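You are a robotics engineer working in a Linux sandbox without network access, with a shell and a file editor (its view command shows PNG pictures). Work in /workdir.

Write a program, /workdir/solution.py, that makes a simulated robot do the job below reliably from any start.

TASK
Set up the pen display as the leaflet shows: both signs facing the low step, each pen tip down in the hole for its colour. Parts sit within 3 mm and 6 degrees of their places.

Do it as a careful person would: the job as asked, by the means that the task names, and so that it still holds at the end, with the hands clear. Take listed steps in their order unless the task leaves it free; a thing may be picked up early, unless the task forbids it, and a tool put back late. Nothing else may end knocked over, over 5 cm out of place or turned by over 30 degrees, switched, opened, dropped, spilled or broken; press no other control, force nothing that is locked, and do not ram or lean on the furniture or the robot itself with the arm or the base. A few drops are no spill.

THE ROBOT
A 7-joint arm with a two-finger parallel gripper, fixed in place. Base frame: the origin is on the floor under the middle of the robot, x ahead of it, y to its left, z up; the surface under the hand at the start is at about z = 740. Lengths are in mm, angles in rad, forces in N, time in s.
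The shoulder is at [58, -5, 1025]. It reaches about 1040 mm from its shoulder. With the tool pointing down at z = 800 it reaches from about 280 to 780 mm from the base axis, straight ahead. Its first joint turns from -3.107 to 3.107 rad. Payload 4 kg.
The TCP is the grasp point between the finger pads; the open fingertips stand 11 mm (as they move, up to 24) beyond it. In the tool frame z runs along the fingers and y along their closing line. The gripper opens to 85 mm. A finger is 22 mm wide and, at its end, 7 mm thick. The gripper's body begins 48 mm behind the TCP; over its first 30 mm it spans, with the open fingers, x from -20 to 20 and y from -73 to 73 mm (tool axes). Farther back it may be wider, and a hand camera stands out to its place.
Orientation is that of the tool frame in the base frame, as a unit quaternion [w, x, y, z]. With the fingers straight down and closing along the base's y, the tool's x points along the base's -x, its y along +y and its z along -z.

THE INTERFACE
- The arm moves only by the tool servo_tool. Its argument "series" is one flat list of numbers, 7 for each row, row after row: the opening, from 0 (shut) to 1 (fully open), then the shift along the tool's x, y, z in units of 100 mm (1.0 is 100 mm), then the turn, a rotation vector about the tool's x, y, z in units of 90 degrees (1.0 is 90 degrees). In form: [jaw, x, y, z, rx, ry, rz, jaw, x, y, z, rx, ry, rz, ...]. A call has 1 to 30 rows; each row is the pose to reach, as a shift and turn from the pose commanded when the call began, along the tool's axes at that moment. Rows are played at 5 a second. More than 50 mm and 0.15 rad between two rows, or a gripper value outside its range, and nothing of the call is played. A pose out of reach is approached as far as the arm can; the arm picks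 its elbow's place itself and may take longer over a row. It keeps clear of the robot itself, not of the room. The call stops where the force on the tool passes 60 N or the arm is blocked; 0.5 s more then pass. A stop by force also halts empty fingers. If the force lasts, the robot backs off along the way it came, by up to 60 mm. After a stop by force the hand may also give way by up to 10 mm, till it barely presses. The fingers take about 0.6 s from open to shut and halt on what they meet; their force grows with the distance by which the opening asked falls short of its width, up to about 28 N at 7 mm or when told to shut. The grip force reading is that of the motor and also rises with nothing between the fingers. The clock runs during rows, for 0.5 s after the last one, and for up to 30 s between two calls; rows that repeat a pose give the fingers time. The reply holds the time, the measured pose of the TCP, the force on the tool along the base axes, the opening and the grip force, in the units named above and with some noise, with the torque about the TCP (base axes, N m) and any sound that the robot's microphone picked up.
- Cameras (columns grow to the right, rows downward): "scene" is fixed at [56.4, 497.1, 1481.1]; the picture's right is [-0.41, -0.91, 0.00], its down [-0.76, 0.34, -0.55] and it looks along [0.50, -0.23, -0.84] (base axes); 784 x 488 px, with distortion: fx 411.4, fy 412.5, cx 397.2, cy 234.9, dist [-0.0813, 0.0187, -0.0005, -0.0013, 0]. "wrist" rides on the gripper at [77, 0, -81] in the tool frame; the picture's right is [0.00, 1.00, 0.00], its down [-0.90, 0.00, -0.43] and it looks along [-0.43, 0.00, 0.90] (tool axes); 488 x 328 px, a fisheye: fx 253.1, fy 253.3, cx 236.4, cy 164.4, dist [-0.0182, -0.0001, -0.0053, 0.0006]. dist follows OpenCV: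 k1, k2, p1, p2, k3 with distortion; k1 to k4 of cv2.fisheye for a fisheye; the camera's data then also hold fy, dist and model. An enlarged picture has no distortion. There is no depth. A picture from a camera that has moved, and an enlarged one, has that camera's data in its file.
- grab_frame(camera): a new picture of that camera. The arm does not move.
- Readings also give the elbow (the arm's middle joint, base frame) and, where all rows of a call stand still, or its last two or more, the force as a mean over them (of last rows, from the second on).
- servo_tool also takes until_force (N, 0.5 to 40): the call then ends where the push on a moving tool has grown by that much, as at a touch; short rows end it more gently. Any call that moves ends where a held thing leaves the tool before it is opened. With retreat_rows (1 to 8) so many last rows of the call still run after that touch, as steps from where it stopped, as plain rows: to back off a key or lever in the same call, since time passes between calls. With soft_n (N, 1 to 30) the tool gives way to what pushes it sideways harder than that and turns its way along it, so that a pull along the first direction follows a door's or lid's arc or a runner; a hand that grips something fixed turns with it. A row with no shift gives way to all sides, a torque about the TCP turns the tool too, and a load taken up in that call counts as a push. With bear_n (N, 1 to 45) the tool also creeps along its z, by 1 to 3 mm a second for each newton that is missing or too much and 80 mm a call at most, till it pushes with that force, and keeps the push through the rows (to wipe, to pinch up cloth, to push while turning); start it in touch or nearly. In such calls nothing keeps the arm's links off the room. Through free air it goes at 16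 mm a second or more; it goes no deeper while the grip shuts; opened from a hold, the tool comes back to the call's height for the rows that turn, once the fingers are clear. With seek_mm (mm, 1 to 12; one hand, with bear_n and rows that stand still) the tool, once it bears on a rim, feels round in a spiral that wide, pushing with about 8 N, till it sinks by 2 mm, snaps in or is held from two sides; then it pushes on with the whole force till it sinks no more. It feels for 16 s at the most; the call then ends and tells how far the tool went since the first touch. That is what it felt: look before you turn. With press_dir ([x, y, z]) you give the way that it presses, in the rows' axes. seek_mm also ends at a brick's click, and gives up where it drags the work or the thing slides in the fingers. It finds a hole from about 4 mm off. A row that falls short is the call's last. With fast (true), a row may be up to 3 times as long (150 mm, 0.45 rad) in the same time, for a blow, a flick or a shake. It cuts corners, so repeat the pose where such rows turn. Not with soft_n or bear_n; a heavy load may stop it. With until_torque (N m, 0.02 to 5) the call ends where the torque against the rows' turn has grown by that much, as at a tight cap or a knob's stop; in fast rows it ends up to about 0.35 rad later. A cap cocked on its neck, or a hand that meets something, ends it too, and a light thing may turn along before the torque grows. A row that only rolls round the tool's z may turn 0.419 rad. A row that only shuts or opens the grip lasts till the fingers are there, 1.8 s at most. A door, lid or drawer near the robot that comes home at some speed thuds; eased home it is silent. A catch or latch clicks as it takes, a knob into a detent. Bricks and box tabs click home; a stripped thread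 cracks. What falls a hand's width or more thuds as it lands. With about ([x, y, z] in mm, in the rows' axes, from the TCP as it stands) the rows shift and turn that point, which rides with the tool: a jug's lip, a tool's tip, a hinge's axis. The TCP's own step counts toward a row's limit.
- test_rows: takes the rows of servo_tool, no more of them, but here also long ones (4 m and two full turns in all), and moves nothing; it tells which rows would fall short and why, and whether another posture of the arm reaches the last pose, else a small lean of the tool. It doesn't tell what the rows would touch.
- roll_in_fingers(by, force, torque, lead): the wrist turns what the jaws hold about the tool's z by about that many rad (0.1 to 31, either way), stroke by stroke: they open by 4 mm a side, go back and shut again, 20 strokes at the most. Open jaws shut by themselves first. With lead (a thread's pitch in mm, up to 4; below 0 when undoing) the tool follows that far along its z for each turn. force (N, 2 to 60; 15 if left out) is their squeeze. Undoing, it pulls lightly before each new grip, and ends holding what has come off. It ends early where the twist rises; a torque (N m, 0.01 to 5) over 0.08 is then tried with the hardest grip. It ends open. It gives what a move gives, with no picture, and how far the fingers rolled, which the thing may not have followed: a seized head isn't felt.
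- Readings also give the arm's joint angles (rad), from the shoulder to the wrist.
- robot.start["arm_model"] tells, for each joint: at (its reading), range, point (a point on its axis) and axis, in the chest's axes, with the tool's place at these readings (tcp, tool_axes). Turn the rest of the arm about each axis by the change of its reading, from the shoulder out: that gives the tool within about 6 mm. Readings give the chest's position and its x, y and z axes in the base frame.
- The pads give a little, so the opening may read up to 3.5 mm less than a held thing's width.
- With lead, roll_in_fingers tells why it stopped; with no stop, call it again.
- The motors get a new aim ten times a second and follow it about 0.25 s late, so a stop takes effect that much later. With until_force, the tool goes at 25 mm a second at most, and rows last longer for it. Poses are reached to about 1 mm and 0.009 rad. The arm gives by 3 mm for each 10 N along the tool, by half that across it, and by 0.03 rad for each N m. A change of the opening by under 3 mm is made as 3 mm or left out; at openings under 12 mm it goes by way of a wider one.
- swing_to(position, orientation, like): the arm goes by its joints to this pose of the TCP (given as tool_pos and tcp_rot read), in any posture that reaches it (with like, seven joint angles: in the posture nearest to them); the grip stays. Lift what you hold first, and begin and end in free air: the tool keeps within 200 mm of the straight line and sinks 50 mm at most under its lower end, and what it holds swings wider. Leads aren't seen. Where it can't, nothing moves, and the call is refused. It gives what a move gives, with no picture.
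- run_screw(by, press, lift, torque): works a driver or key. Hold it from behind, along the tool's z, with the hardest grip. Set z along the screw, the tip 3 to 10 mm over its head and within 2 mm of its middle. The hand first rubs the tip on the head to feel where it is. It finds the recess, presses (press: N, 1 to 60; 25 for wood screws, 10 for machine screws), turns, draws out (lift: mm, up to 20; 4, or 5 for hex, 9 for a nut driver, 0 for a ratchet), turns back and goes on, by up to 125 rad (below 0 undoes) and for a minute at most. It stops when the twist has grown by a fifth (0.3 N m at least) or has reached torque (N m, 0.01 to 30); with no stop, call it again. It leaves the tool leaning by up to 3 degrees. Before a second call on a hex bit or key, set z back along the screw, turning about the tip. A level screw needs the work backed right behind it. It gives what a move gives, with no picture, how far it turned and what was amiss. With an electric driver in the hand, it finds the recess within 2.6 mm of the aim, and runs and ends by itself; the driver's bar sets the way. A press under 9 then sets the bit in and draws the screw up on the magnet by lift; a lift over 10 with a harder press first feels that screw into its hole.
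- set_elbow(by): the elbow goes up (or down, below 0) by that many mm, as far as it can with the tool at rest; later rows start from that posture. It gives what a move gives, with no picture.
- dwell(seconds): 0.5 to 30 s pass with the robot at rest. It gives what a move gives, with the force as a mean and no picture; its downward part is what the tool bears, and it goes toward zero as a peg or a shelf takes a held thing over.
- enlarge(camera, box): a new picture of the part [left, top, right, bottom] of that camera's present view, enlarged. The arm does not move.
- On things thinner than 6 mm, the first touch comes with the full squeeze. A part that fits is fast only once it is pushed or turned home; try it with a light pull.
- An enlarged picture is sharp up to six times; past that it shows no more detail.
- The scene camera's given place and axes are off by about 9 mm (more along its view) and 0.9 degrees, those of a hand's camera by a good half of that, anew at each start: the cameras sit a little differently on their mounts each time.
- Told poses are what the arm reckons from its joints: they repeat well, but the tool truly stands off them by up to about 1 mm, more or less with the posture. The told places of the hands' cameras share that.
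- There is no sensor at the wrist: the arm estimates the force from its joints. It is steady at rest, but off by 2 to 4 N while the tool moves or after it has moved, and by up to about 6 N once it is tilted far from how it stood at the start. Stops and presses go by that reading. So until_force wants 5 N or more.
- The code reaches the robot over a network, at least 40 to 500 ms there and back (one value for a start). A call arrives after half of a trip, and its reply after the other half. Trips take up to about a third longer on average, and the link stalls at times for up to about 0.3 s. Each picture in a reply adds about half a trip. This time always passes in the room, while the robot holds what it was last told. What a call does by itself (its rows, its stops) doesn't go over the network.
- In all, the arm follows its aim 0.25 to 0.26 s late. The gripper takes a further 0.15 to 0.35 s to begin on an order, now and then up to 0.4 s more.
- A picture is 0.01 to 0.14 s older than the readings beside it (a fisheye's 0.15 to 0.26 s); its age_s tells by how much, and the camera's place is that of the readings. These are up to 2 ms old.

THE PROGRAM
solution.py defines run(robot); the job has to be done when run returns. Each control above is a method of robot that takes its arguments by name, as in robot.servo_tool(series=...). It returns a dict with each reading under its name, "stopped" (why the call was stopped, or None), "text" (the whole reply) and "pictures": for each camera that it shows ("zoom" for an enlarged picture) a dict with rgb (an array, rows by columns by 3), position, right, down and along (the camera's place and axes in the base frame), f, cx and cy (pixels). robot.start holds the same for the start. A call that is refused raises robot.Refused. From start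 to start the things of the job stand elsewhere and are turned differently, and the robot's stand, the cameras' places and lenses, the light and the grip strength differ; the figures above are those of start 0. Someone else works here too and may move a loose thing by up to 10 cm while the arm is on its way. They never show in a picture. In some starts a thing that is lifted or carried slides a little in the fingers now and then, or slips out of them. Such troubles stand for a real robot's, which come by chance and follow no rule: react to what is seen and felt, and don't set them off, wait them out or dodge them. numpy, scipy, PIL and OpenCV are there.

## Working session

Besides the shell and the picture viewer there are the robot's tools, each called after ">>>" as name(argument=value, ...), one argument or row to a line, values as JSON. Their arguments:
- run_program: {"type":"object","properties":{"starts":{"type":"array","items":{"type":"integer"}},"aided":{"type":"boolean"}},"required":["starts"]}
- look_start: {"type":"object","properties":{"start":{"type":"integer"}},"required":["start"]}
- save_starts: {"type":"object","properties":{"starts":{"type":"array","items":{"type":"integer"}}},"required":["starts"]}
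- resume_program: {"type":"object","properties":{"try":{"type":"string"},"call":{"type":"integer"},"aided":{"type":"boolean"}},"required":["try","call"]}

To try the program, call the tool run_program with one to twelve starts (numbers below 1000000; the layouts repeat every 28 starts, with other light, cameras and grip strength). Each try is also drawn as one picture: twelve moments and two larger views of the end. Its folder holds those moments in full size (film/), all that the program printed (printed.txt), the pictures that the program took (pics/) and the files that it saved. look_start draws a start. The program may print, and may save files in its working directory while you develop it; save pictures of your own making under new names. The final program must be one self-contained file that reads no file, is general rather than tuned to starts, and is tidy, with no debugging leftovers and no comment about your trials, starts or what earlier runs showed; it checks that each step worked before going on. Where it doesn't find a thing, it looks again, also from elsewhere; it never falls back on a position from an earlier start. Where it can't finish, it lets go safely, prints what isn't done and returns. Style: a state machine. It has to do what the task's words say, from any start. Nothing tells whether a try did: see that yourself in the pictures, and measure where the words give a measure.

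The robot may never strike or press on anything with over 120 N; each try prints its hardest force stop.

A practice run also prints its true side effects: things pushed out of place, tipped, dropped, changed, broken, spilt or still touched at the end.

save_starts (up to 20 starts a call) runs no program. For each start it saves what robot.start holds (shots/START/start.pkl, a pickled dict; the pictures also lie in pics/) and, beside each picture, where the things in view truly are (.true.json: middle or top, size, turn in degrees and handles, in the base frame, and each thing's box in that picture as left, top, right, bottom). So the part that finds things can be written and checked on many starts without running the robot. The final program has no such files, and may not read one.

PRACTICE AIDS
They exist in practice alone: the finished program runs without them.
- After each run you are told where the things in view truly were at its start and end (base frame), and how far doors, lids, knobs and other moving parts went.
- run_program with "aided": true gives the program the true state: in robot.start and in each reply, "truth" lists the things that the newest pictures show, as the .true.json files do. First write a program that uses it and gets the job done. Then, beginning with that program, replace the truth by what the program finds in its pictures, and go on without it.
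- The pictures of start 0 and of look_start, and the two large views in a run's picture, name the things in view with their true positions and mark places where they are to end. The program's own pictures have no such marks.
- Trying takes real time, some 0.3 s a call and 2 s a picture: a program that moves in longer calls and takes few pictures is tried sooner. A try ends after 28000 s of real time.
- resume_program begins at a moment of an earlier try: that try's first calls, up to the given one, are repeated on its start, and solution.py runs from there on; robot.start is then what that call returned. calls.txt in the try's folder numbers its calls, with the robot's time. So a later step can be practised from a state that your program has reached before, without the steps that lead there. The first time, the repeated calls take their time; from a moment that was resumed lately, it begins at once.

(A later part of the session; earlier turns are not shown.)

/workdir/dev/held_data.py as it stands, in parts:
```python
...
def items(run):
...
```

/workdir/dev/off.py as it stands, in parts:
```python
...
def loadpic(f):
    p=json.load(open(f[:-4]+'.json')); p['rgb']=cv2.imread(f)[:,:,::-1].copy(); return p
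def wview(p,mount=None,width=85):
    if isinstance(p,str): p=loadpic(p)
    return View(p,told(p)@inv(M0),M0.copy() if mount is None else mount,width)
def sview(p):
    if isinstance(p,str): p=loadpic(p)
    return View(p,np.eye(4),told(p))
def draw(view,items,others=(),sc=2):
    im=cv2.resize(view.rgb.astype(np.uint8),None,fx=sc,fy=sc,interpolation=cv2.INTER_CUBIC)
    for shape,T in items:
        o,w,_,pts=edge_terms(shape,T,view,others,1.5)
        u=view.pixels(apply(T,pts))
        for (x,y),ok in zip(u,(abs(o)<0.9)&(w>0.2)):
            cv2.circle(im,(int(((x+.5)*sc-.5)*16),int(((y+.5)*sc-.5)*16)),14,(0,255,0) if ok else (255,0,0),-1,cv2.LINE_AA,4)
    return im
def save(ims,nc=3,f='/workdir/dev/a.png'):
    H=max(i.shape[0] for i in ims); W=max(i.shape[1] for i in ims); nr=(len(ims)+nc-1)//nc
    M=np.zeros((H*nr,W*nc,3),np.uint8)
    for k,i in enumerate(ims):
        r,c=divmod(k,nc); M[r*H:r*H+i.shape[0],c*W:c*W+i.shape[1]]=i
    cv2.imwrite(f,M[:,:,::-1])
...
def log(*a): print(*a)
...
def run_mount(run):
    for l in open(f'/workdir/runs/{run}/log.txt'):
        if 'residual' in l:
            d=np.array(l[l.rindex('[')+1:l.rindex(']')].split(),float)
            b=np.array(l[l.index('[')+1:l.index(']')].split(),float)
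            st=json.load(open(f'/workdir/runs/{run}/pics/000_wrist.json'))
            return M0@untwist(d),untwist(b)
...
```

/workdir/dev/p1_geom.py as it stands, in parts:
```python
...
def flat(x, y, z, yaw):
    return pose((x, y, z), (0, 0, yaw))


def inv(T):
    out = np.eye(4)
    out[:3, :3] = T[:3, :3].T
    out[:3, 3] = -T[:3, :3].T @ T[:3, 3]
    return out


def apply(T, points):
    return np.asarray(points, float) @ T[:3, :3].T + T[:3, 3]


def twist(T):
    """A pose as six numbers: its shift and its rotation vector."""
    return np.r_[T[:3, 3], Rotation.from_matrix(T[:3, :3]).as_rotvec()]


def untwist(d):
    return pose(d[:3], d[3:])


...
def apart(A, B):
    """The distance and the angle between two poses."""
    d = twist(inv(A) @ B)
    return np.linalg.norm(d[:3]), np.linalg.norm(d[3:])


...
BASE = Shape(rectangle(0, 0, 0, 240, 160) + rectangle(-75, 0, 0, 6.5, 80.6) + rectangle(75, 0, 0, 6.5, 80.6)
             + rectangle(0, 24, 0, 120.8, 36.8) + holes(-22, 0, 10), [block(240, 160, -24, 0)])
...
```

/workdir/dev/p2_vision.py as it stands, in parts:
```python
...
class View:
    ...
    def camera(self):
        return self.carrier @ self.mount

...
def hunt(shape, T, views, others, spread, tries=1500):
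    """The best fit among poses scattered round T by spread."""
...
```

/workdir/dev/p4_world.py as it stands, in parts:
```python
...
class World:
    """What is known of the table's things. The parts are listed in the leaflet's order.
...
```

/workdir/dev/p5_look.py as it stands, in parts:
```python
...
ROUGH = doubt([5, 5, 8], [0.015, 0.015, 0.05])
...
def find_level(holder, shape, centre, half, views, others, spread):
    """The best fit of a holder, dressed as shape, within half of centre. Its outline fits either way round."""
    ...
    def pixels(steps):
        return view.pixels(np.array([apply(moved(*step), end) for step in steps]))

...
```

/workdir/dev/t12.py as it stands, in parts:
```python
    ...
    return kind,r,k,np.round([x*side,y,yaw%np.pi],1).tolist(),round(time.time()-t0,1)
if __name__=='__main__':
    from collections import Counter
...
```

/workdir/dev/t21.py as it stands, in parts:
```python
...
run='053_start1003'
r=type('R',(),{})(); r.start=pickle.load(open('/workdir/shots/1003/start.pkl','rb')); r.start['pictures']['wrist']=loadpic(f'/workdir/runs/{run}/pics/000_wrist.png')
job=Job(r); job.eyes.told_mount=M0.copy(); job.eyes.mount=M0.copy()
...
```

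View /workdir/runs/057_start1023/film.png

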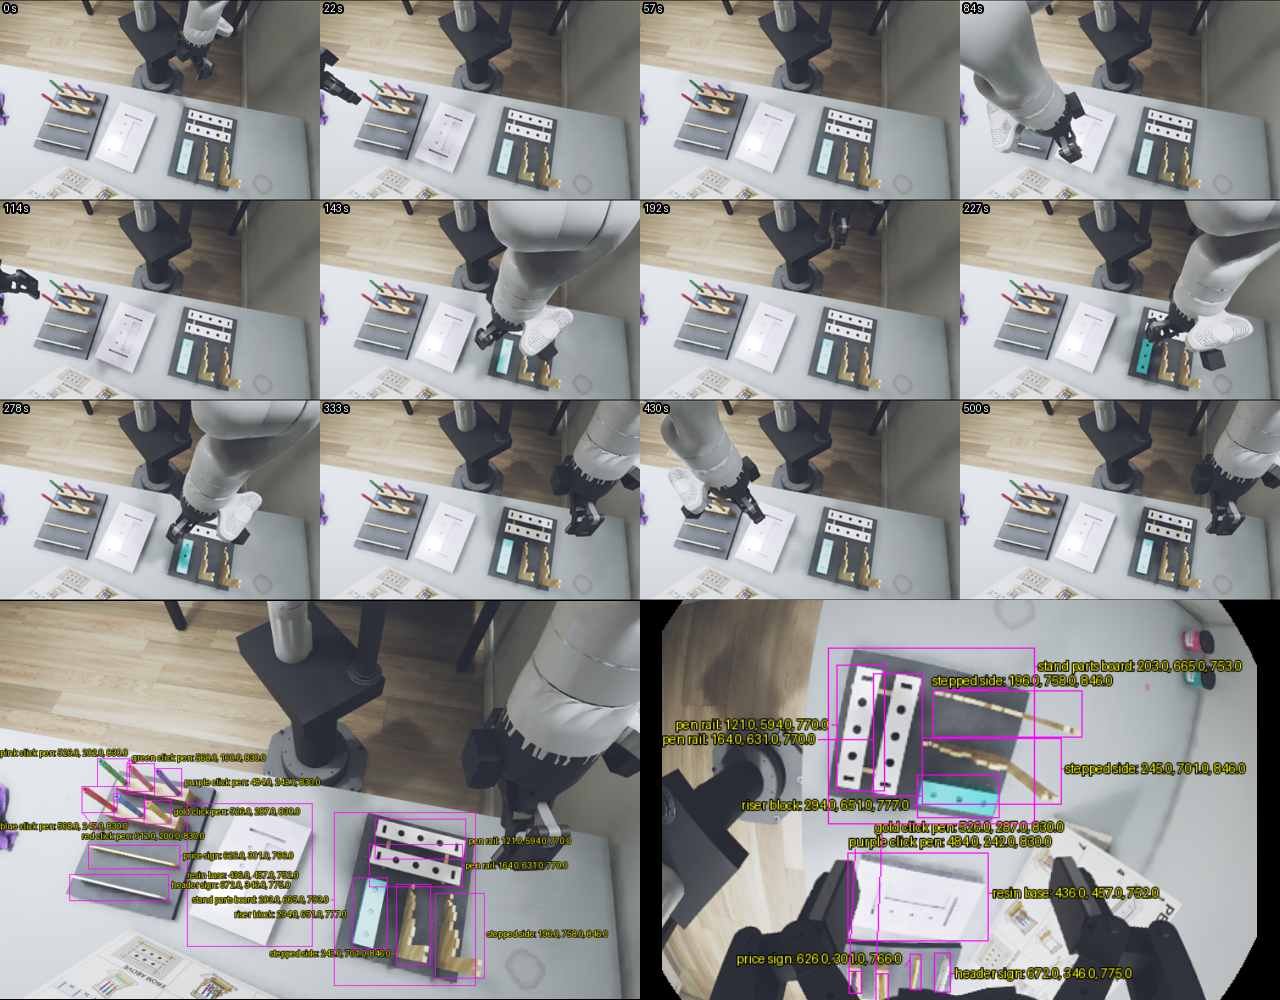

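```bash
cd /workdir/dev; cat p2_vision.py; grep -n "class Eyes" -A75 p3_arm.py
```

```text
# ---------------------------------------------------------------- vision

class View:
    """One picture with its lens. The camera stands at carrier @ mount."""

    def __init__(self, picture, carrier, mount, width=None):
        self.lens = picture
        self.rgb = np.asarray(picture["rgb"], np.float32)
        self.carrier, self.mount, self.width = carrier, mount, width
        self.soft = cv2.GaussianBlur(self.rgb, (0, 0), 0.8)
        self.valid = np.ones(self.rgb.shape[:2], np.uint8)
        if picture.get("model") == "fisheye":
            self.valid = (cv2.blur(self.rgb.max(2), (3, 3)) > 8).astype(np.uint8)
        self.valid = cv2.erode(self.valid, np.ones((7, 7), np.uint8), borderValue=0)
        self.corner = 0.5 if "model" in picture else 0.0
        self.fields = {}

    @property
    def camera(self):
        return self.carrier @ self.mount

    def project(self, points):
        """Pixels of points given in the camera's frame."""
        lens, x, y, z = self.lens, points[..., 0], points[..., 1], points[..., 2]
        k = lens.get("dist", (0, 0, 0, 0))
        if lens.get("model") == "fisheye":
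            r = np.hypot(x, y) + 1e-9
            t = np.minimum(np.arctan2(r, z), 1.4)
            t2 = t * t
            gain = t * (1 + t2 * (k[0] + t2 * (k[1] + t2 * (k[2] + t2 * k[3])))) / r
            x, y = x * gain, y * gain
        else:
            z = np.maximum(z, 1.0)
            x, y = x / z, y / z
            r2 = np.minimum(x * x + y * y, 3.0)
            gain = 1 + r2 * (k[0] + r2 * k[1])
            x, y = (x * gain + 2 * k[2] * x * y + k[3] * (r2 + 2 * x * x),
                    y * gain + 2 * k[3] * x * y + k[2] * (r2 + 2 * y * y))
        return np.stack([lens["cx"] + lens["f"] * x, lens["cy"] + lens.get("fy", lens["f"]) * y], -1) - self.corner

    def pixels(self, points):
        return self.project(apply(inv(self.camera), points))

    def inside(self, pixels):
        h, w = self.valid.shape
        cells = np.clip(pixels, 0, (w - 1, h - 1)).astype(int)
        return self.valid[cells[..., 1], cells[..., 0]] > 0

    def field(self, blur, hue=None):
        """The picture's edges, or its likeness to a hue, blurred."""
        if (blur, hue) not in self.fields:
            if hue is None:
                sharp = edge_field(self.soft) * self.valid[..., None]
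            else:
                sharp = likeness(self.soft, hue) * self.valid
            self.fields[blur, hue] = cv2.GaussianBlur(sharp, (0, 0), blur)
        return self.fields[blur, hue]

    def unhidden(self, points, others):
        """Which points are in the picture, with neither the hand nor one of the other solids in front."""
        free = self.inside(self.pixels(points))
        eye = self.camera[:3, 3]
        if self.width is not None:
            others = list(others) + [(hand_boxes(self.width)[:-2], self.carrier, 1.0)]
        for boxes, T, margin in others:
            back = inv(T)
            free[free] = ~ray_hits(apply(back, eye), apply(back, points[free]), boxes, margin)
        return free

    def top_down(self, z, centre, half, step):
        """The picture laid onto a level plane, and the points of that plane."""
        ticks = np.arange(-half, half + step / 2, step)
        x, y = np.meshgrid(centre[0] + ticks, centre[1] + ticks)
        points = np.stack([x, y, np.full_like(x, z)], -1)
        return lookup(self.soft, self.pixels(points)), points


def lookup(image, pixels):
    """Interpolated values of an image at an array of pixels."""
    flat_pixels = pixels.reshape(-1, 2).astype(np.float32)
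    count = len(flat_pixels)
    padded = np.zeros((-(-max(count, 1) // 1024) * 1024, 2), np.float32)
    padded[:count] = flat_pixels
    values = cv2.remap(image, padded.reshape(-1, 1024, 2), None, cv2.INTER_LINEAR, borderMode=cv2.BORDER_REPLICATE)
    return values.reshape(len(padded), -1)[:count].reshape(pixels.shape[:-1] + image.shape[2:])


def edge_field(image, floor=3.5):
    """Edge direction as a doubled angle; its length nears 1 on any clear edge."""
    gx = cv2.Sobel(image, cv2.CV_32F, 1, 0, scale=0.125)
    gy = cv2.Sobel(image, cv2.CV_32F, 0, 1, scale=0.125)
    xx, yy, xy = (gx * gx).sum(2), (gy * gy).sum(2), (gx * gy).sum(2)
    energy = xx + yy + 1e-6
    size = np.sqrt(energy)
    crest = size / (cv2.dilate(size, np.ones((5, 5), np.uint8)) + 1e-6)
    return np.stack([xx - yy, 2 * xy], -1) * (crest ** 2 / (energy + floor ** 2))[..., None]


def likeness(rgb, hue):
    """How well each colour agrees with a hue, from 0 to 1."""
    hues, saturation, value = cv2.cvtColor(rgb.reshape(-1, 1, 3) / 255, cv2.COLOR_RGB2HSV)[:, 0].T
    gap = (hues - hue + 180) % 360 - 180
    return (np.exp(-(gap / 20) ** 2) * np.clip((saturation - 0.1) / 0.3, 0, 1) * (value > 0.1)).reshape(rgb.shape[:-1])


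def visible_edges(shape, T, view, others):
    """The shape's edge points, with their directions, that the view should show."""
    eye = apply(inv(T), view.camera[:3, 3])
    points, tangents = shape.points, shape.tangents
    keep = np.linalg.norm(np.cross(unit(points - eye), tangents), axis=1) > 0.2
    keep &= ~ray_hits(eye, points, shape.boxes, -0.02)
    keep[keep] = view.unhidden(apply(T, points[keep]), others)
    return points[keep], tangents[keep]


def normals_in(view, to_camera, points, tangents):
    at = view.project(apply(to_camera, points))
    along = unit(view.project(apply(to_camera, points + 0.2 * tangents)) - at)
    return at, np.stack([-along[:, 1], along[:, 0]], -1)


def find_edges(view, at, normals, reach):
    """For each point, the distance along its normal to the likeliest edge within reach, and a weight for it."""
    steps = np.arange(-reach - 1.5, reach + 1.51, 0.5)
    along = np.stack([normals[:, 1], -normals[:, 0]], -1)
    line = at[:, None] + steps[None, :, None] * normals[:, None]
    profile = sum(lookup(view.soft, line + k * along[:, None]) for k in (-1.2, 0, 1.2)) / 3
    slope = np.linalg.norm(profile[:, 2:] - profile[:, :-2], axis=2)
    before, here, after = slope[:, :-2], slope[:, 1:-1], slope[:, 2:]
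    places = steps[2:-2]
    peaks = (here >= before) & (here > after) & (here > 2.0)
    merit = np.where(peaks, np.sqrt(here), 0) * np.exp(-(places / reach) ** 2)
    rows, best = np.arange(len(at)), merit.argmax(1)
    before, here, after = before[rows, best], here[rows, best], after[rows, best]
    offset = places[best] + 0.25 * (before - after) / np.minimum(before - 2 * here + after, -1e-6)
    found = merit[rows, best] > 0
    return np.where(found, offset, 0), np.where(found, here ** 2 / (here ** 2 + 25), 0)


def edge_terms(shape, T, view, others, reach):
    """Edge distances in one view, their weights, and how they change with a twist of the shape."""
    points, tangents = visible_edges(shape, T, view, others)
    to_camera = inv(view.camera) @ T
    at, normals = normals_in(view, to_camera, points, tangents)
    offsets, weights = find_edges(view, at, normals, reach)
    gradient = np.stack([((view.project(apply(to_camera, points + 0.01 * axis)) - at) * normals).sum(1) / 0.01
                         for axis in np.eye(3)], -1)
    return offsets, weights, np.hstack([gradient, np.cross(points, gradient)]), points


class Fit:
    """A fitted pose and the share of the expected edge points that were found. It is blind if too few were in view."""

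    def __init__(self, T, share, expected):
        self.T, self.share, self.count, self.blind = T, float(share), round(share * expected), expected < 35

    def good(self, share=0.5, count=30):
        return self.share >= share and self.count >= count


def doubt(shifts, turns, frame=np.eye(4)):
    """Maps unit errors to twists of a shape that may shift and turn by so much along and about the frame's axes."""
    axes, spread = frame[:3, :3], np.zeros((6, 6))
    spread[:3, :3], spread[3:, 3:] = axes * shifts, axes * turns
    spread[:3, 3:] = np.cross(frame[:3, 3], spread[3:, 3:].T).T
    return spread


def refine(shape, T, views, others, spread, reaches=(4, 3, 2, 1.5, 1.5), prior=None):
    """Pulls the pose onto the edges. spread is the doubt about the prior pose."""
    prior = T if prior is None else prior
    stiffness = 4.0 * np.linalg.inv(spread @ spread.T)
    offsets = weights = np.zeros(0)
    for reach in reaches:
        terms = [edge_terms(shape, T, view, others, reach) for view in views]
        offsets, weights, slopes = (np.concatenate([t[k] for t in terms]) for k in range(3))
        step, drift = np.zeros(6), twist(inv(prior) @ T)
        for scale in (reach, reach / 2, reach / 3, reach / 3):
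            w = weights / (1 + ((offsets - slopes @ step) / scale) ** 2) ** 2
            step = np.linalg.solve((slopes.T * w) @ slopes + stiffness, (slopes.T * w) @ offsets - stiffness @ drift)
        offsets = offsets - slopes @ step
        T = T @ untwist(step)
    found = (np.abs(offsets) < 0.9) & (weights > 0.2)
    return Fit(T, found.mean() if len(found) else 0.0, len(found))


def scattered(view, T, twists, points):
    """The pixels of a shape's points at each of these twists from T."""
    to_camera = inv(view.camera) @ T
    turns = (to_camera[:3, :3] @ Rotation.from_rotvec(twists[:, 3:]).as_matrix()).transpose(0, 2, 1)
    return view.project(points @ turns + apply(to_camera, twists[:, :3])[:, None])


def edge_scores(shape, T, twists, view, others, blur):
    """How well the picture's edges agree with the shape at each of these twists from T."""
    points, tangents = visible_edges(shape, T, view, others)
    if len(points) < 8:
        return np.zeros(len(twists))
    stride = 1 + len(points) // 220
    points, tangents = points[::stride], tangents[::stride]
    at = scattered(view, T, twists, points)
    along = unit(scattered(view, T, twists, points + 0.2 * tangents) - at)
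    field = lookup(view.field(blur), at)
    tx, ty = along[..., 0], along[..., 1]
    return (field[..., 0] * (ty * ty - tx * tx) - field[..., 1] * 2 * tx * ty).mean(1)


def best_twists(score, spread, tries, caution=0.0):
    """Twists within the spread, best first by score(twists, blur). caution weighs against the larger ones."""
    rng, free = np.random.default_rng(0), spread.shape[1]
    cloud = rng.normal(size=(tries, free)) * rng.uniform(0.05, 1.3, (tries, 1))
    for blur, scatter in ((3.0, 0.2), (2.0, 0.07), (1.4, 0.025), (1.4, 0.0)):
        merit = score(cloud @ spread.T, blur)
        leaders = cloud[np.argsort(caution * abs(merit.max()) * np.linalg.norm(cloud, axis=1) - merit)[:40]]
        cloud = np.vstack([leaders, np.repeat(leaders, 15, 0) + rng.normal(size=(600, free)) * scatter])
    return leaders @ spread.T


def hunt(shape, T, views, others, spread, tries=1500):
    """The best fit among poses scattered round T by spread."""
    leaders = best_twists(lambda twists, blur: sum(edge_scores(shape, T, twists, view, others, blur) for view in views),
                          spread, tries)
    starts = (T, T @ untwist(leaders[0]), T @ untwist(leaders[20]))
    fits = [refine(shape, start, views, others, spread, prior=T) for start in starts]
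    return max(fits, key=lambda fit: fit.share * np.sqrt(fit.count))


def sweep(shape, T, view, others, half, yaws, keep=4):
    """Likely poses of a shape that lies like T, anywhere within half of T and turned by one of the yaws.

    Its edges along and across must both agree with the picture, so that one long line is not enough."""
    step = float(np.clip(np.linalg.norm(view.camera[:3, 3] - T[:3, 3]) / view.lens["f"], 1.0 + half / 300, 3.0))
    points, tangents = apply(T, shape.points) - T[:3, 3], shape.tangents @ T[:3, :3].T
    levels, counts = np.unique(np.round(points[np.abs(tangents[:, 2]) < 0.1, 2] + 0.01), return_counts=True)
    level = levels[np.argmax(counts + 0.01 * levels)]
    chosen = (np.abs(points[:, 2] - level) < 0.6) & (np.abs(tangents[:, 2]) < 0.1)
    points, angles = points[chosen, :2], np.arctan2(tangents[chosen, 1], tangents[chosen, 0]) + np.pi / 2
    across = (np.cos(2 * (angles - angles[0])) < 0).astype(int)
    radius = int(np.linalg.norm(points, axis=1).max() / step) + 2
    image, plane = view.top_down(T[2, 3] + level, T[:2, 3], half + radius * step, step)
    seen = view.unhidden(plane.reshape(-1, 3), others).reshape(plane.shape[:2])
    field = cv2.GaussianBlur(edge_field(image) * seen[..., None], (0, 0), 1.2).astype(np.float32)
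    best, best_yaw = None, None
    for yaw in yaws:
        c, s = np.cos(yaw), np.sin(yaw)
        cells = np.round(points @ np.array([[c, s], [-s, c]]) / step).astype(int) + radius
        stencils = np.zeros((2, 2 * radius + 1, 2 * radius + 1, 2), np.float32)
        np.add.at(stencils, (across, cells[:, 1], cells[:, 0]),
                  np.stack([np.cos(2 * (angles + yaw)), np.sin(2 * (angles + yaw))], -1))
        score = np.prod([np.maximum(cv2.matchTemplate(field, stencil, cv2.TM_CCORR), 0) for stencil in stencils], 0)
        if best is None:
            best, best_yaw = score, np.full(score.shape, yaw)
        best_yaw[score > best] = yaw
        best = np.maximum(best, score)
    poses = []
    for _ in range(keep):
        row, column = np.unravel_index(best.argmax(), best.shape)
        found = flat(0, 0, 0, best_yaw[row, column]) @ T
        found[:3, 3] = [*plane[row + radius, column + radius, :2], T[2, 3]]
        poses.append(found)
        cv2.circle(best, (int(column), int(row)), int(12 / step), -1e9, -1)
    return poses

162:class Eyes:
163-    """Takes pictures, without their colour cast, and keeps the hand camera's true place on the hand."""
164-
165-    def __init__(self, robot, arm):
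166-        self.robot, self.arm = robot, arm
167-        first = robot.start["pictures"]["wrist"]
168-        self.told_mount = inv(arm.T) @ camera_pose(first)
169-        self.mount = self.told_mount
170-        colours = np.reshape(first["rgb"], (-1, 3)).astype(float)
171-        self.white = np.sqrt(3) * np.median(unit(colours[colours.sum(1) >= np.median(colours.sum(1))]), 0)
172-        self.lens = self.hand_view(first)
173-
174-    def hand_view(self, picture):
175-        balanced = dict(picture, rgb=picture["rgb"] / self.white)
176-        return View(balanced, camera_pose(picture) @ inv(self.told_mount), self.mount, self.arm.width)
177-
178-    def wide(self):
179-        return self.hand_view(self.robot.grab_frame(camera="wrist")["pictures"]["wrist"])
180-
181-    def close(self, shape, T, others, margin=10):
182-        """An enlarged picture of the hand camera that holds what it can see of the shape."""
183-        self.lens.carrier, self.lens.mount, self.lens.width = self.arm.T, self.mount, self.arm.width
184-        points, _ = visible_edges(shape, T, self.lens, others)
185-        if not len(points):
186-            return self.wide()
187-        pixels = self.lens.pixels(apply(T, points))
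188-        size = np.array(self.lens.valid.shape[::-1], float)
189-        low, high = np.clip(pixels.min(0) - margin, 0, size), np.clip(pixels.max(0) + margin, 0, size)
190-        half = np.clip((high - low) / 2, 45, 160)
191-        middle = np.clip((low + high) / 2, half, size - half)
192-        box = [float(v) for v in (*(middle - half), *(middle + half))]
193-        return self.hand_view(self.robot.enlarge(camera="wrist", box=box)["pictures"]["zoom"])
194-
195-
196-def calibrate(views, poses, mount):
197-    """The hand camera's mount and the base's pose that agree best with all views of the base.
198-
199-    poses holds the base as fitted to each view alone."""
200-    readings = []
201-    for view, T in zip(views, poses):
202-        offsets, weights, _, points = edge_terms(BASE, T, view, [], 1.5)
203-        at, normals = normals_in(view, inv(view.camera) @ T, *visible_edges(BASE, T, view, []))
204-        readings.append((view, points, at + offsets[:, None] * normals, normals, weights))
205-    start = flat(*np.mean([T[:2, 3] for T in poses], 0), TABLE_Z + 24, yaw_of(poses[0]))
206-    weights = np.concatenate([r[4] for r in readings])
207-    spread = np.array([5, 5, 5, 0.012, 0.012, 0.012, 20, 20, 0.15, 1e-4, 1e-4, 0.1])
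208-
209-    def misses(x):
210-        base, eye = start @ untwist(x[6:]), mount @ untwist(x[:6])
211-        return np.concatenate([((view.project(apply(inv(view.carrier @ eye) @ base, points)) - seen) * normals).sum(1)
212-                               for view, points, seen, normals, _ in readings])
213-
214-    x = np.zeros(12)
215-    for scale in (100, 10, 3, 1.5, 1, 1, 1):
216-        miss = misses(x)
217-        slopes = np.stack([(misses(x + 1e-5 * axis) - miss) / 1e-5 for axis in np.eye(12)], -1)
218-        w = 0.1 * weights / (1 + (miss / scale) ** 2)
219-        x -= np.linalg.solve((slopes.T * w) @ slopes + np.diag(spread ** -2.0), (slopes.T * w) @ miss + x / spread ** 2)
220-    return mount @ untwist(x[:6]), start @ untwist(x[6:]), float(np.percentile(np.abs(misses(x)[weights > 0.2]), 85))
```

```bash
cd /workdir/dev; cat > u1.py <<'E'
from off import *
run=sys.argv[1]; B=flat(*map(float,sys.argv[2:4]),764,np.radians(float(sys.argv[4])))
fs=sorted(glob.glob(f'/workdir/runs/{run}/pics/*_wrist.png')+glob.glob(f'/workdir/runs/{run}/pics/*_zoom.png'))
ims=[]
for f in fs[:int(sys.argv[5])]:
    v=wview(f)
    fit=hunt(BASE,B,[v],[],ROUGH)
    print(os.path.basename(f),twist(inv(B)@fit.T),round(fit.share,2),fit.count, v.camera[:3,3].round())
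    if fit.count>50 and len(ims)<6:
        im=draw(v,[(BASE,fit.T)],sc=1); raw=v.rgb.astype(np.uint8)
        u=v.pixels(apply(fit.T,BASE.points)); lo=np.maximum(u.min(0)-25,0).astype(int); hi=(u.max(0)+25).astype(int)
        c=raw[lo[1]:hi[1],lo[0]:hi[0]]; k=420/max(c.shape[:2])
        im=draw(v,[(BASE,fit.T)],sc=3)[3*lo[1]:3*hi[1],3*lo[0]:3*hi[0]]
        ims+= [cv2.resize(c,None,fx=k,fy=k,interpolation=cv2.INTER_CUBIC), cv2.resize(im,None,fx=k/3,fy=k/3,interpolation=cv2.INTER_AREA)]
save(ims,4)
E
python3 u1.py 057_start1023 436 457 36 30
```

```text
000_wrist.png [ 2.029  4.516 -6.698  0.003  0.01   0.009] 0.48 288 [  75.  444. 1080.]
004_wrist.png [ 0.644  4.91  -4.847 -0.002  0.     0.014] 0.39 159 [  58.  509. 1160.]
007_wrist.png [-0.575 -5.817 -1.301  0.     0.     0.007] 0.16 57 [ 463.  348. 1164.]
008_zoom.png [ -2.413 -10.417  -3.185   0.001   0.      0.011] 0.53 102 [ 463.  348. 1164.]
011_wrist.png [-7.558 -2.709 -5.559  0.001 -0.003  0.009] 0.29 186 [ 649.  341. 1164.]
012_zoom.png [-8.041 -6.707 -7.493  0.001 -0.003  0.009] 0.7 167 [ 649.  341. 1164.]
018_wrist.png [-0.876 -5.797 -0.148  0.     0.    -0.009] 0.18 73 [ 558.  417. 1161.]
021_wrist.png [ 0.348 -0.976 -2.571 -0.001 -0.001 -0.01 ] 0.09 54 [ 515.  483. 1161.]
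024_wrist.png [-0.419  0.    -0.328  0.    -0.    -0.002] 0.01 2 [ 312.  288. 1159.]
028_wrist.png [-0.844 -2.645 -8.741  0.002 -0.    -0.001] 0.26 73 [ 718.  -70. 1162.]
032_wrist.png [-0.154 -6.61   3.126 -0.     0.    -0.004] 0.23 104 [ 574.  424. 1160.]
038_wrist.png [-2.615 -4.669 -7.533 -0.001 -0.001  0.011] 0.19 104 [ 552.  451. 1161.]
043_wrist.png [-0.169  0.108 -0.791  0.    -0.     0.002] 0.06 40 [ 499.  498. 1161.]
046_wrist.png [-3.7    0.015 -5.581  0.001  0.001 -0.003] 0.08 20 [ 307.  308. 1160.]
050_wrist.png [ 4.708 -2.021 -8.058  0.002  0.     0.01 ] 0.28 120 [ 722.  -21. 1160.]
054_wrist.png [ 0.519  0.311 -0.572  0.    -0.     0.007] 0.06 33 [ 552.  452. 1161.]
060_wrist.png [-1.077 -4.294 -5.873 -0.001 -0.001  0.01 ] 0.15 85 [ 522.  473. 1161.]
063_wrist.png [ 0.498  0.587 -0.46   0.    -0.     0.004] 0.06 35 [ 475.  522. 1162.]
068_wrist.png [ 4.941  4.851 -3.01  -0.002  0.     0.014] 0.27 124 [ 132.  623. 1156.]
069_zoom.png [ -0.004  10.558 -14.794  -0.004   0.001   0.018] 0.7 69 [ 132.  623. 1156.]
074_wrist.png [ 0.314  3.553 -5.305 -0.001  0.001  0.01 ] 0.28 118 [ 268.  716. 1180.]
075_zoom.png [ 0.     2.67  -3.666 -0.001  0.     0.002] 1.0 21 [ 268.  716. 1180.]
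082_wrist.png [ 4.008  3.608 -5.972 -0.001  0.     0.016] 0.22 140 [ 141.  674. 1162.]
087_wrist.png [0. 0. 0. 0. 0. 0.] 0.0 0 [  85.  677. 1159.]
090_wrist.png [-0.73   3.726 -6.573 -0.002  0.004  0.015] 0.49 232 [  49.  447. 1161.]
093_wrist.png [-0.12  -1.29  -1.305 -0.    -0.     0.005] 0.06 36 [ 562.  428. 1160.]
099_wrist.png [ 3.978  4.983 -2.878 -0.003  0.     0.016] 0.26 119 [ 139.  624. 1158.]
100_zoom.png [-0.159  2.308 -4.669 -0.     0.001  0.015] 0.67 73 [ 139.  624. 1158.]
105_wrist.png [ 0.919  2.673 -6.132 -0.     0.     0.008] 0.35 150 [ 272.  710. 1180.]
106_zoom.png [  0.      8.585 -10.859  -0.003  -0.     -0.007] 1.0 27 [ 272.  710. 1180.]
```

View /workdir/dev/a.png

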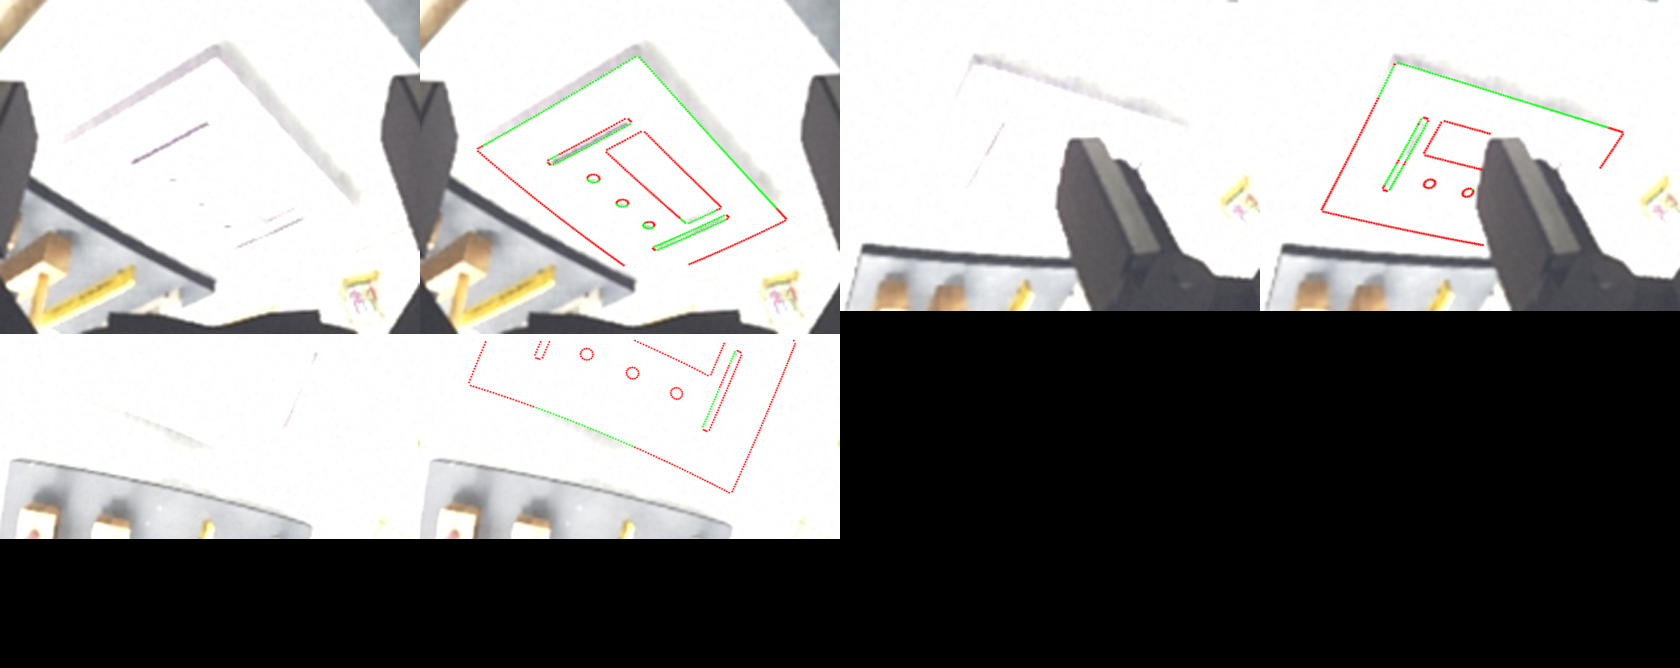

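```bash
cd /workdir/dev; cat > u2.py <<'E'
from off import *
d='/workdir/runs/057_start1023/pics/'
ims=[]
for f in ['007_wrist','008_zoom','011_wrist','012_zoom','068_wrist','069_zoom','021_wrist','000_scene','000_wrist']:
    p=loadpic(d+f+'.png'); im=p['rgb']; k=min(488/im.shape[1],360/im.shape[0])
    print(f,im.shape,im.mean().round(),(im.min(2)>250).mean().round(2),{k:v for k,v in p.items() if k in('f','cx','cy','age_s')})
    ims.append(cv2.resize(im,None,fx=k,fy=k,interpolation=cv2.INTER_AREA))
save(ims,3)
import re
out=[]
for r in sorted(glob.glob('/workdir/runs/05[357]_*')):
    fs=sorted(glob.glob(r+'/pics/*_wrist.png'))[1:4]; zs=sorted(glob.glob(r+'/pics/*_zoom.png'))[:3]
    print(r[-13:],[float((cv2.imread(f).min(2)>250).mean().round(2)) for f in fs],[float((cv2.imread(f).min(2)>250).mean().round(2)) for f in zs])
E
python3 u2.py
```

```text
007_wrist (328, 488, 3) 217.0 0.55 {'f': 253.1, 'cx': 236.4, 'cy': 164.4, 'age_s': 0.208}
008_zoom (488, 488, 3) 222.0 0.53 {'f': 562.0, 'cx': 239.7, 'cy': 370.5, 'age_s': 0.212}
011_wrist (328, 488, 3) 203.0 0.43 {'f': 253.1, 'cx': 236.4, 'cy': 164.4, 'age_s': 0.215}
012_zoom (488, 488, 3) 214.0 0.39 {'f': 561.0, 'cx': 240.1, 'cy': 380.8, 'age_s': 0.195}
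068_wrist (328, 488, 3) 203.0 0.35 {'f': 253.1, 'cx': 236.4, 'cy': 164.4, 'age_s': 0.207}
069_zoom (488, 488, 3) 204.0 0.32 {'f': 513.5, 'cx': 243.5, 'cy': 370.1, 'age_s': 0.208}
021_wrist (328, 488, 3) 199.0 0.46 {'f': 253.1, 'cx': 236.4, 'cy': 164.4, 'age_s': 0.192}
000_scene (488, 784, 3) 152.0 0.0 {'f': 441.1, 'cx': 397.2, 'cy': 234.9, 'age_s': 0.085}
000_wrist (328, 488, 3) 197.0 0.36 {'f': 253.1, 'cx': 236.4, 'cy': 164.4, 'age_s': 0.22}
053_start1000 [0.0, 0.0, 0.0] [0.0, 0.0, 0.01]
053_start1001 [0.0, 0.0, 0.0] [0.0, 0.0, 0.0]
053_start1002 [0.0, 0.0, 0.0] [0.0, 0.0, 0.0]
053_start1003 [0.0, 0.0, 0.0] [0.0, 0.0, 0.0]
053_start1004 [0.0, 0.02, 0.0] [0.0, 0.01, 0.0]
053_start1005 [0.0, 0.0, 0.0] [0.01, 0.01, 0.0]
053_start1006 [0.0, 0.0, 0.0] [0.0, 0.0, 0.0]
053_start1007 [0.0, 0.0, 0.02] [0.0, 0.0, 0.01]
053_start1008 [0.0, 0.0, 0.0] [0.0, 0.0, 0.0]
053_start1009 [0.0, 0.19, 0.05] [0.01, 0.06, 0.01]
053_start1010 [0.0, 0.0, 0.0] [0.0, 0.0, 0.0]
053_start1011 [0.0, 0.0, 0.0] [0.0, 0.0, 0.0]
055_start1003 [0.0, 0.0, 0.0] [0.0, 0.0, 0.0]
055_start1012 [0.0, 0.01, 0.01] [0.01, 0.0, 0.01]
055_start1013 [0.12, 0.09, 0.05] [0.05, 0.02, 0.01]
055_start1014 [0.0, 0.0, 0.0] [0.0, 0.01, 0.0]
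055_start1015 [0.0, 0.0, 0.0] [0.0, 0.0, 0.0]
055_start1016 [0.0, 0.0, 0.0] [0.0, 0.0, 0.0]
055_start1017 [0.0, 0.0, 0.0] [0.0, 0.0, 0.0]
055_start1018 [0.03, 0.0, 0.0] [0.01, 0.0, 0.02]
055_start1019 [0.01, 0.0, 0.0] [0.01, 0.0, 0.01]
055_start1020 [0.0, 0.0, 0.0] [0.0, 0.0, 0.0]
055_start1021 [0.0, 0.0, 0.0] [0.0, 0.0, 0.0]
055_start1022 [0.0, 0.0, 0.0] [0.0, 0.0, 0.0]
057_start1023 [0.43, 0.55, 0.43] [0.53, 0.39, 0.32]
057_start1024 [0.0, 0.0, 0.0] [0.0, 0.0, 0.01]
057_start1025 [0.0, 0.0, 0.0] [0.0, 0.0, 0.0]
057_start1026 [0.0, 0.0, 0.0] [0.0, 0.0, 0.0]
057_start1027 [0.0, 0.0, 0.0] [0.0, 0.02, 0.01]
057_start1028 [0.0, 0.0, 0.0] [0.01, 0.01, 0.0]
057_start1029 [0.0, 0.0, 0.11] [0.0, 0.01, 0.01]
057_start1030 [0.0, 0.0, 0.0] [0.0, 0.01, 0.0]
057_start1031 [0.0, 0.0, 0.0] [0.0, 0.01, 0.01]
057_start1032 [0.0, 0.0, 0.0] [0.0, 0.0, 0.0]
057_start1033 [0.0, 0.0, 0.0] [0.01, 0.01, 0.0]
057_start1034 [0.0, 0.0, 0.0] [0.0, 0.01, 0.01]
```

View /workdir/dev/a.png

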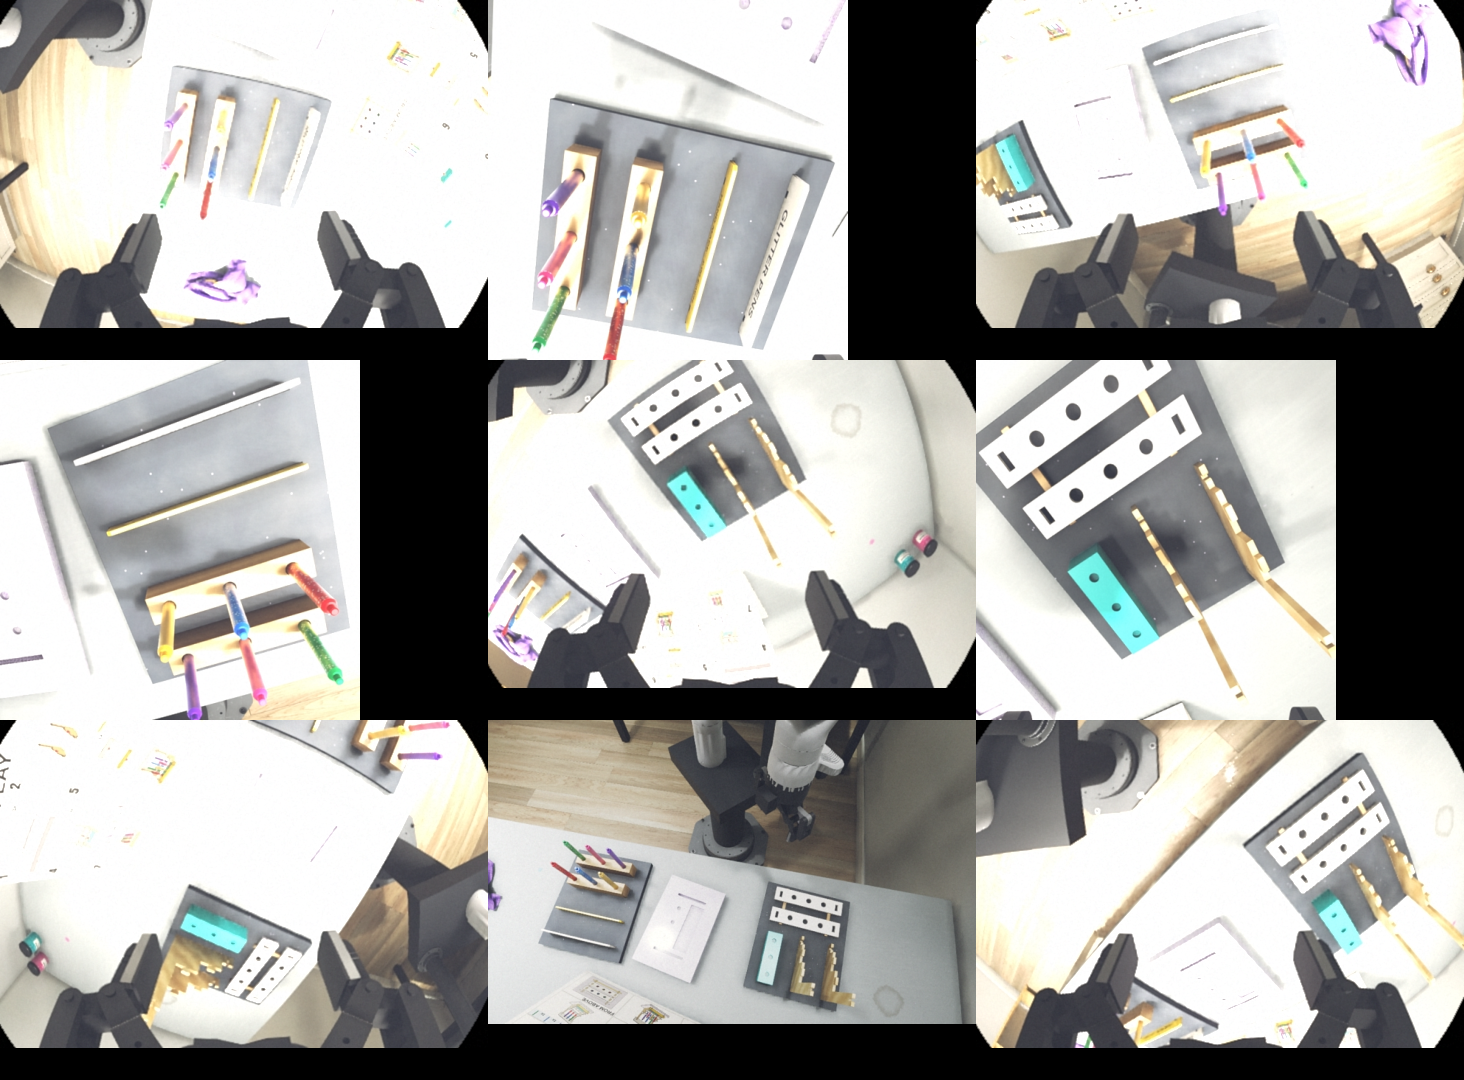

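```bash
cd /workdir/dev; nproc; cat > u3.py <<'E'
from off import *
from multiprocessing import Pool
cv2.setNumThreads(1)
S={}
for r in sorted(glob.glob('/workdir/runs/0[2-5]*_start*')):
    n=int(r.split('start')[-1])
    if os.path.exists(r+'/log.txt') and os.path.exists(r+'/pics/000_scene.png') and n not in S:
        b=[l for l in open(r+'/log.txt') if l.startswith('  base ')]
        if b: d=np.array(b[0][b[0].index('[')+1:b[0].index(']')].split(),float); S[n]=(r,untwist(d))
for l in open('b53.txt'):
    k,b=l.split('|')[:2]; b=np.array(b.split(),float); S[int(k)]=(f'/workdir/runs/053_start{k}',flat(b[0],b[1],764,np.radians(b[2])))
for k,b in {1023:(436,457,36),1024:(442,33,-177),1025:(406,406,142),1026:(295,482,-147),1027:(370,368,-53),1028:(425,399,-139),1029:(483,320,33),1030:(476,323,-31),1031:(432,329,-132),1032:(432,359,-120),1033:(358,274,48),1034:(413,279,45)}.items():
    S[k]=(f'/workdir/runs/057_start{k}',flat(b[0],b[1],764,np.radians(b[2])))
def one(n):
    r,B=S[n]; w=wview(r+'/pics/000_wrist.png'); s=sview(r+'/pics/000_scene.png'); H=World(None).base; out=[]
    for v in (w,s):
        t=time.time(); f=find_level(H,BASE,w.carrier[:3,3],500,[v],[],ROUGH); d,a=apart(B,f.T)
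        out.append((round(f.share,2),f.count,round(d),round(a,2),round(time.time()-t,1)))
    return n,out,float((w.rgb.min(2)>250).mean().round(2))
if __name__=='__main__':
    print(len(S))
    with Pool(int(sys.argv[1])) as p: R=p.map(one,sorted(S))
    pickle.dump(R,open('u3.pkl','wb'))
    for n,(w,s),c in R:
        ok=lambda x:x[2]<30 and x[3]<0.1
        if not(ok(w) and ok(s) and min(w[0],s[0])>=0.6) or c>0.1: print(n,'wrist',w,'ok' if ok(w) else 'WRONG','scene',s,'ok' if ok(s) else 'WRONG',c)
E
OMP_NUM_THREADS=1 timeout 550 python3 u3.py $(nproc)
```

```text
2
123
47 wrist (0.76, 480, 10, np.float64(0.0), 3.6) ok scene (1.0, 631, 11, np.float64(0.01), 3.4) ok 0.19
209 wrist (0.79, 498, 5, np.float64(0.01), 2.6) ok scene (0.98, 619, 11, np.float64(0.01), 2.7) ok 0.21
217 wrist (0.89, 565, 14, np.float64(0.01), 3.2) ok scene (0.94, 593, 31, np.float64(0.01), 2.8) WRONG 0.09
226 wrist (0.6, 381, 351, np.float64(1.54), 2.6) WRONG scene (0.99, 627, 16, np.float64(0.01), 2.2) ok 0.0
228 wrist (0.77, 488, 9, np.float64(0.02), 3.4) ok scene (0.98, 618, 12, np.float64(0.03), 3.2) ok 0.18
1022 wrist (0.96, 606, 9, np.float64(0.01), 2.5) ok scene (1.0, 629, 30, np.float64(0.02), 2.2) WRONG 0.0
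1023 wrist (0.56, 326, 294, np.float64(1.66), 2.5) WRONG scene (0.94, 597, 9, np.float64(0.03), 2.8) ok 0.36
1030 wrist (0.96, 607, 12, np.float64(0.01), 3.4) ok scene (1.0, 630, 31, np.float64(0.03), 3.0) WRONG 0.0
```

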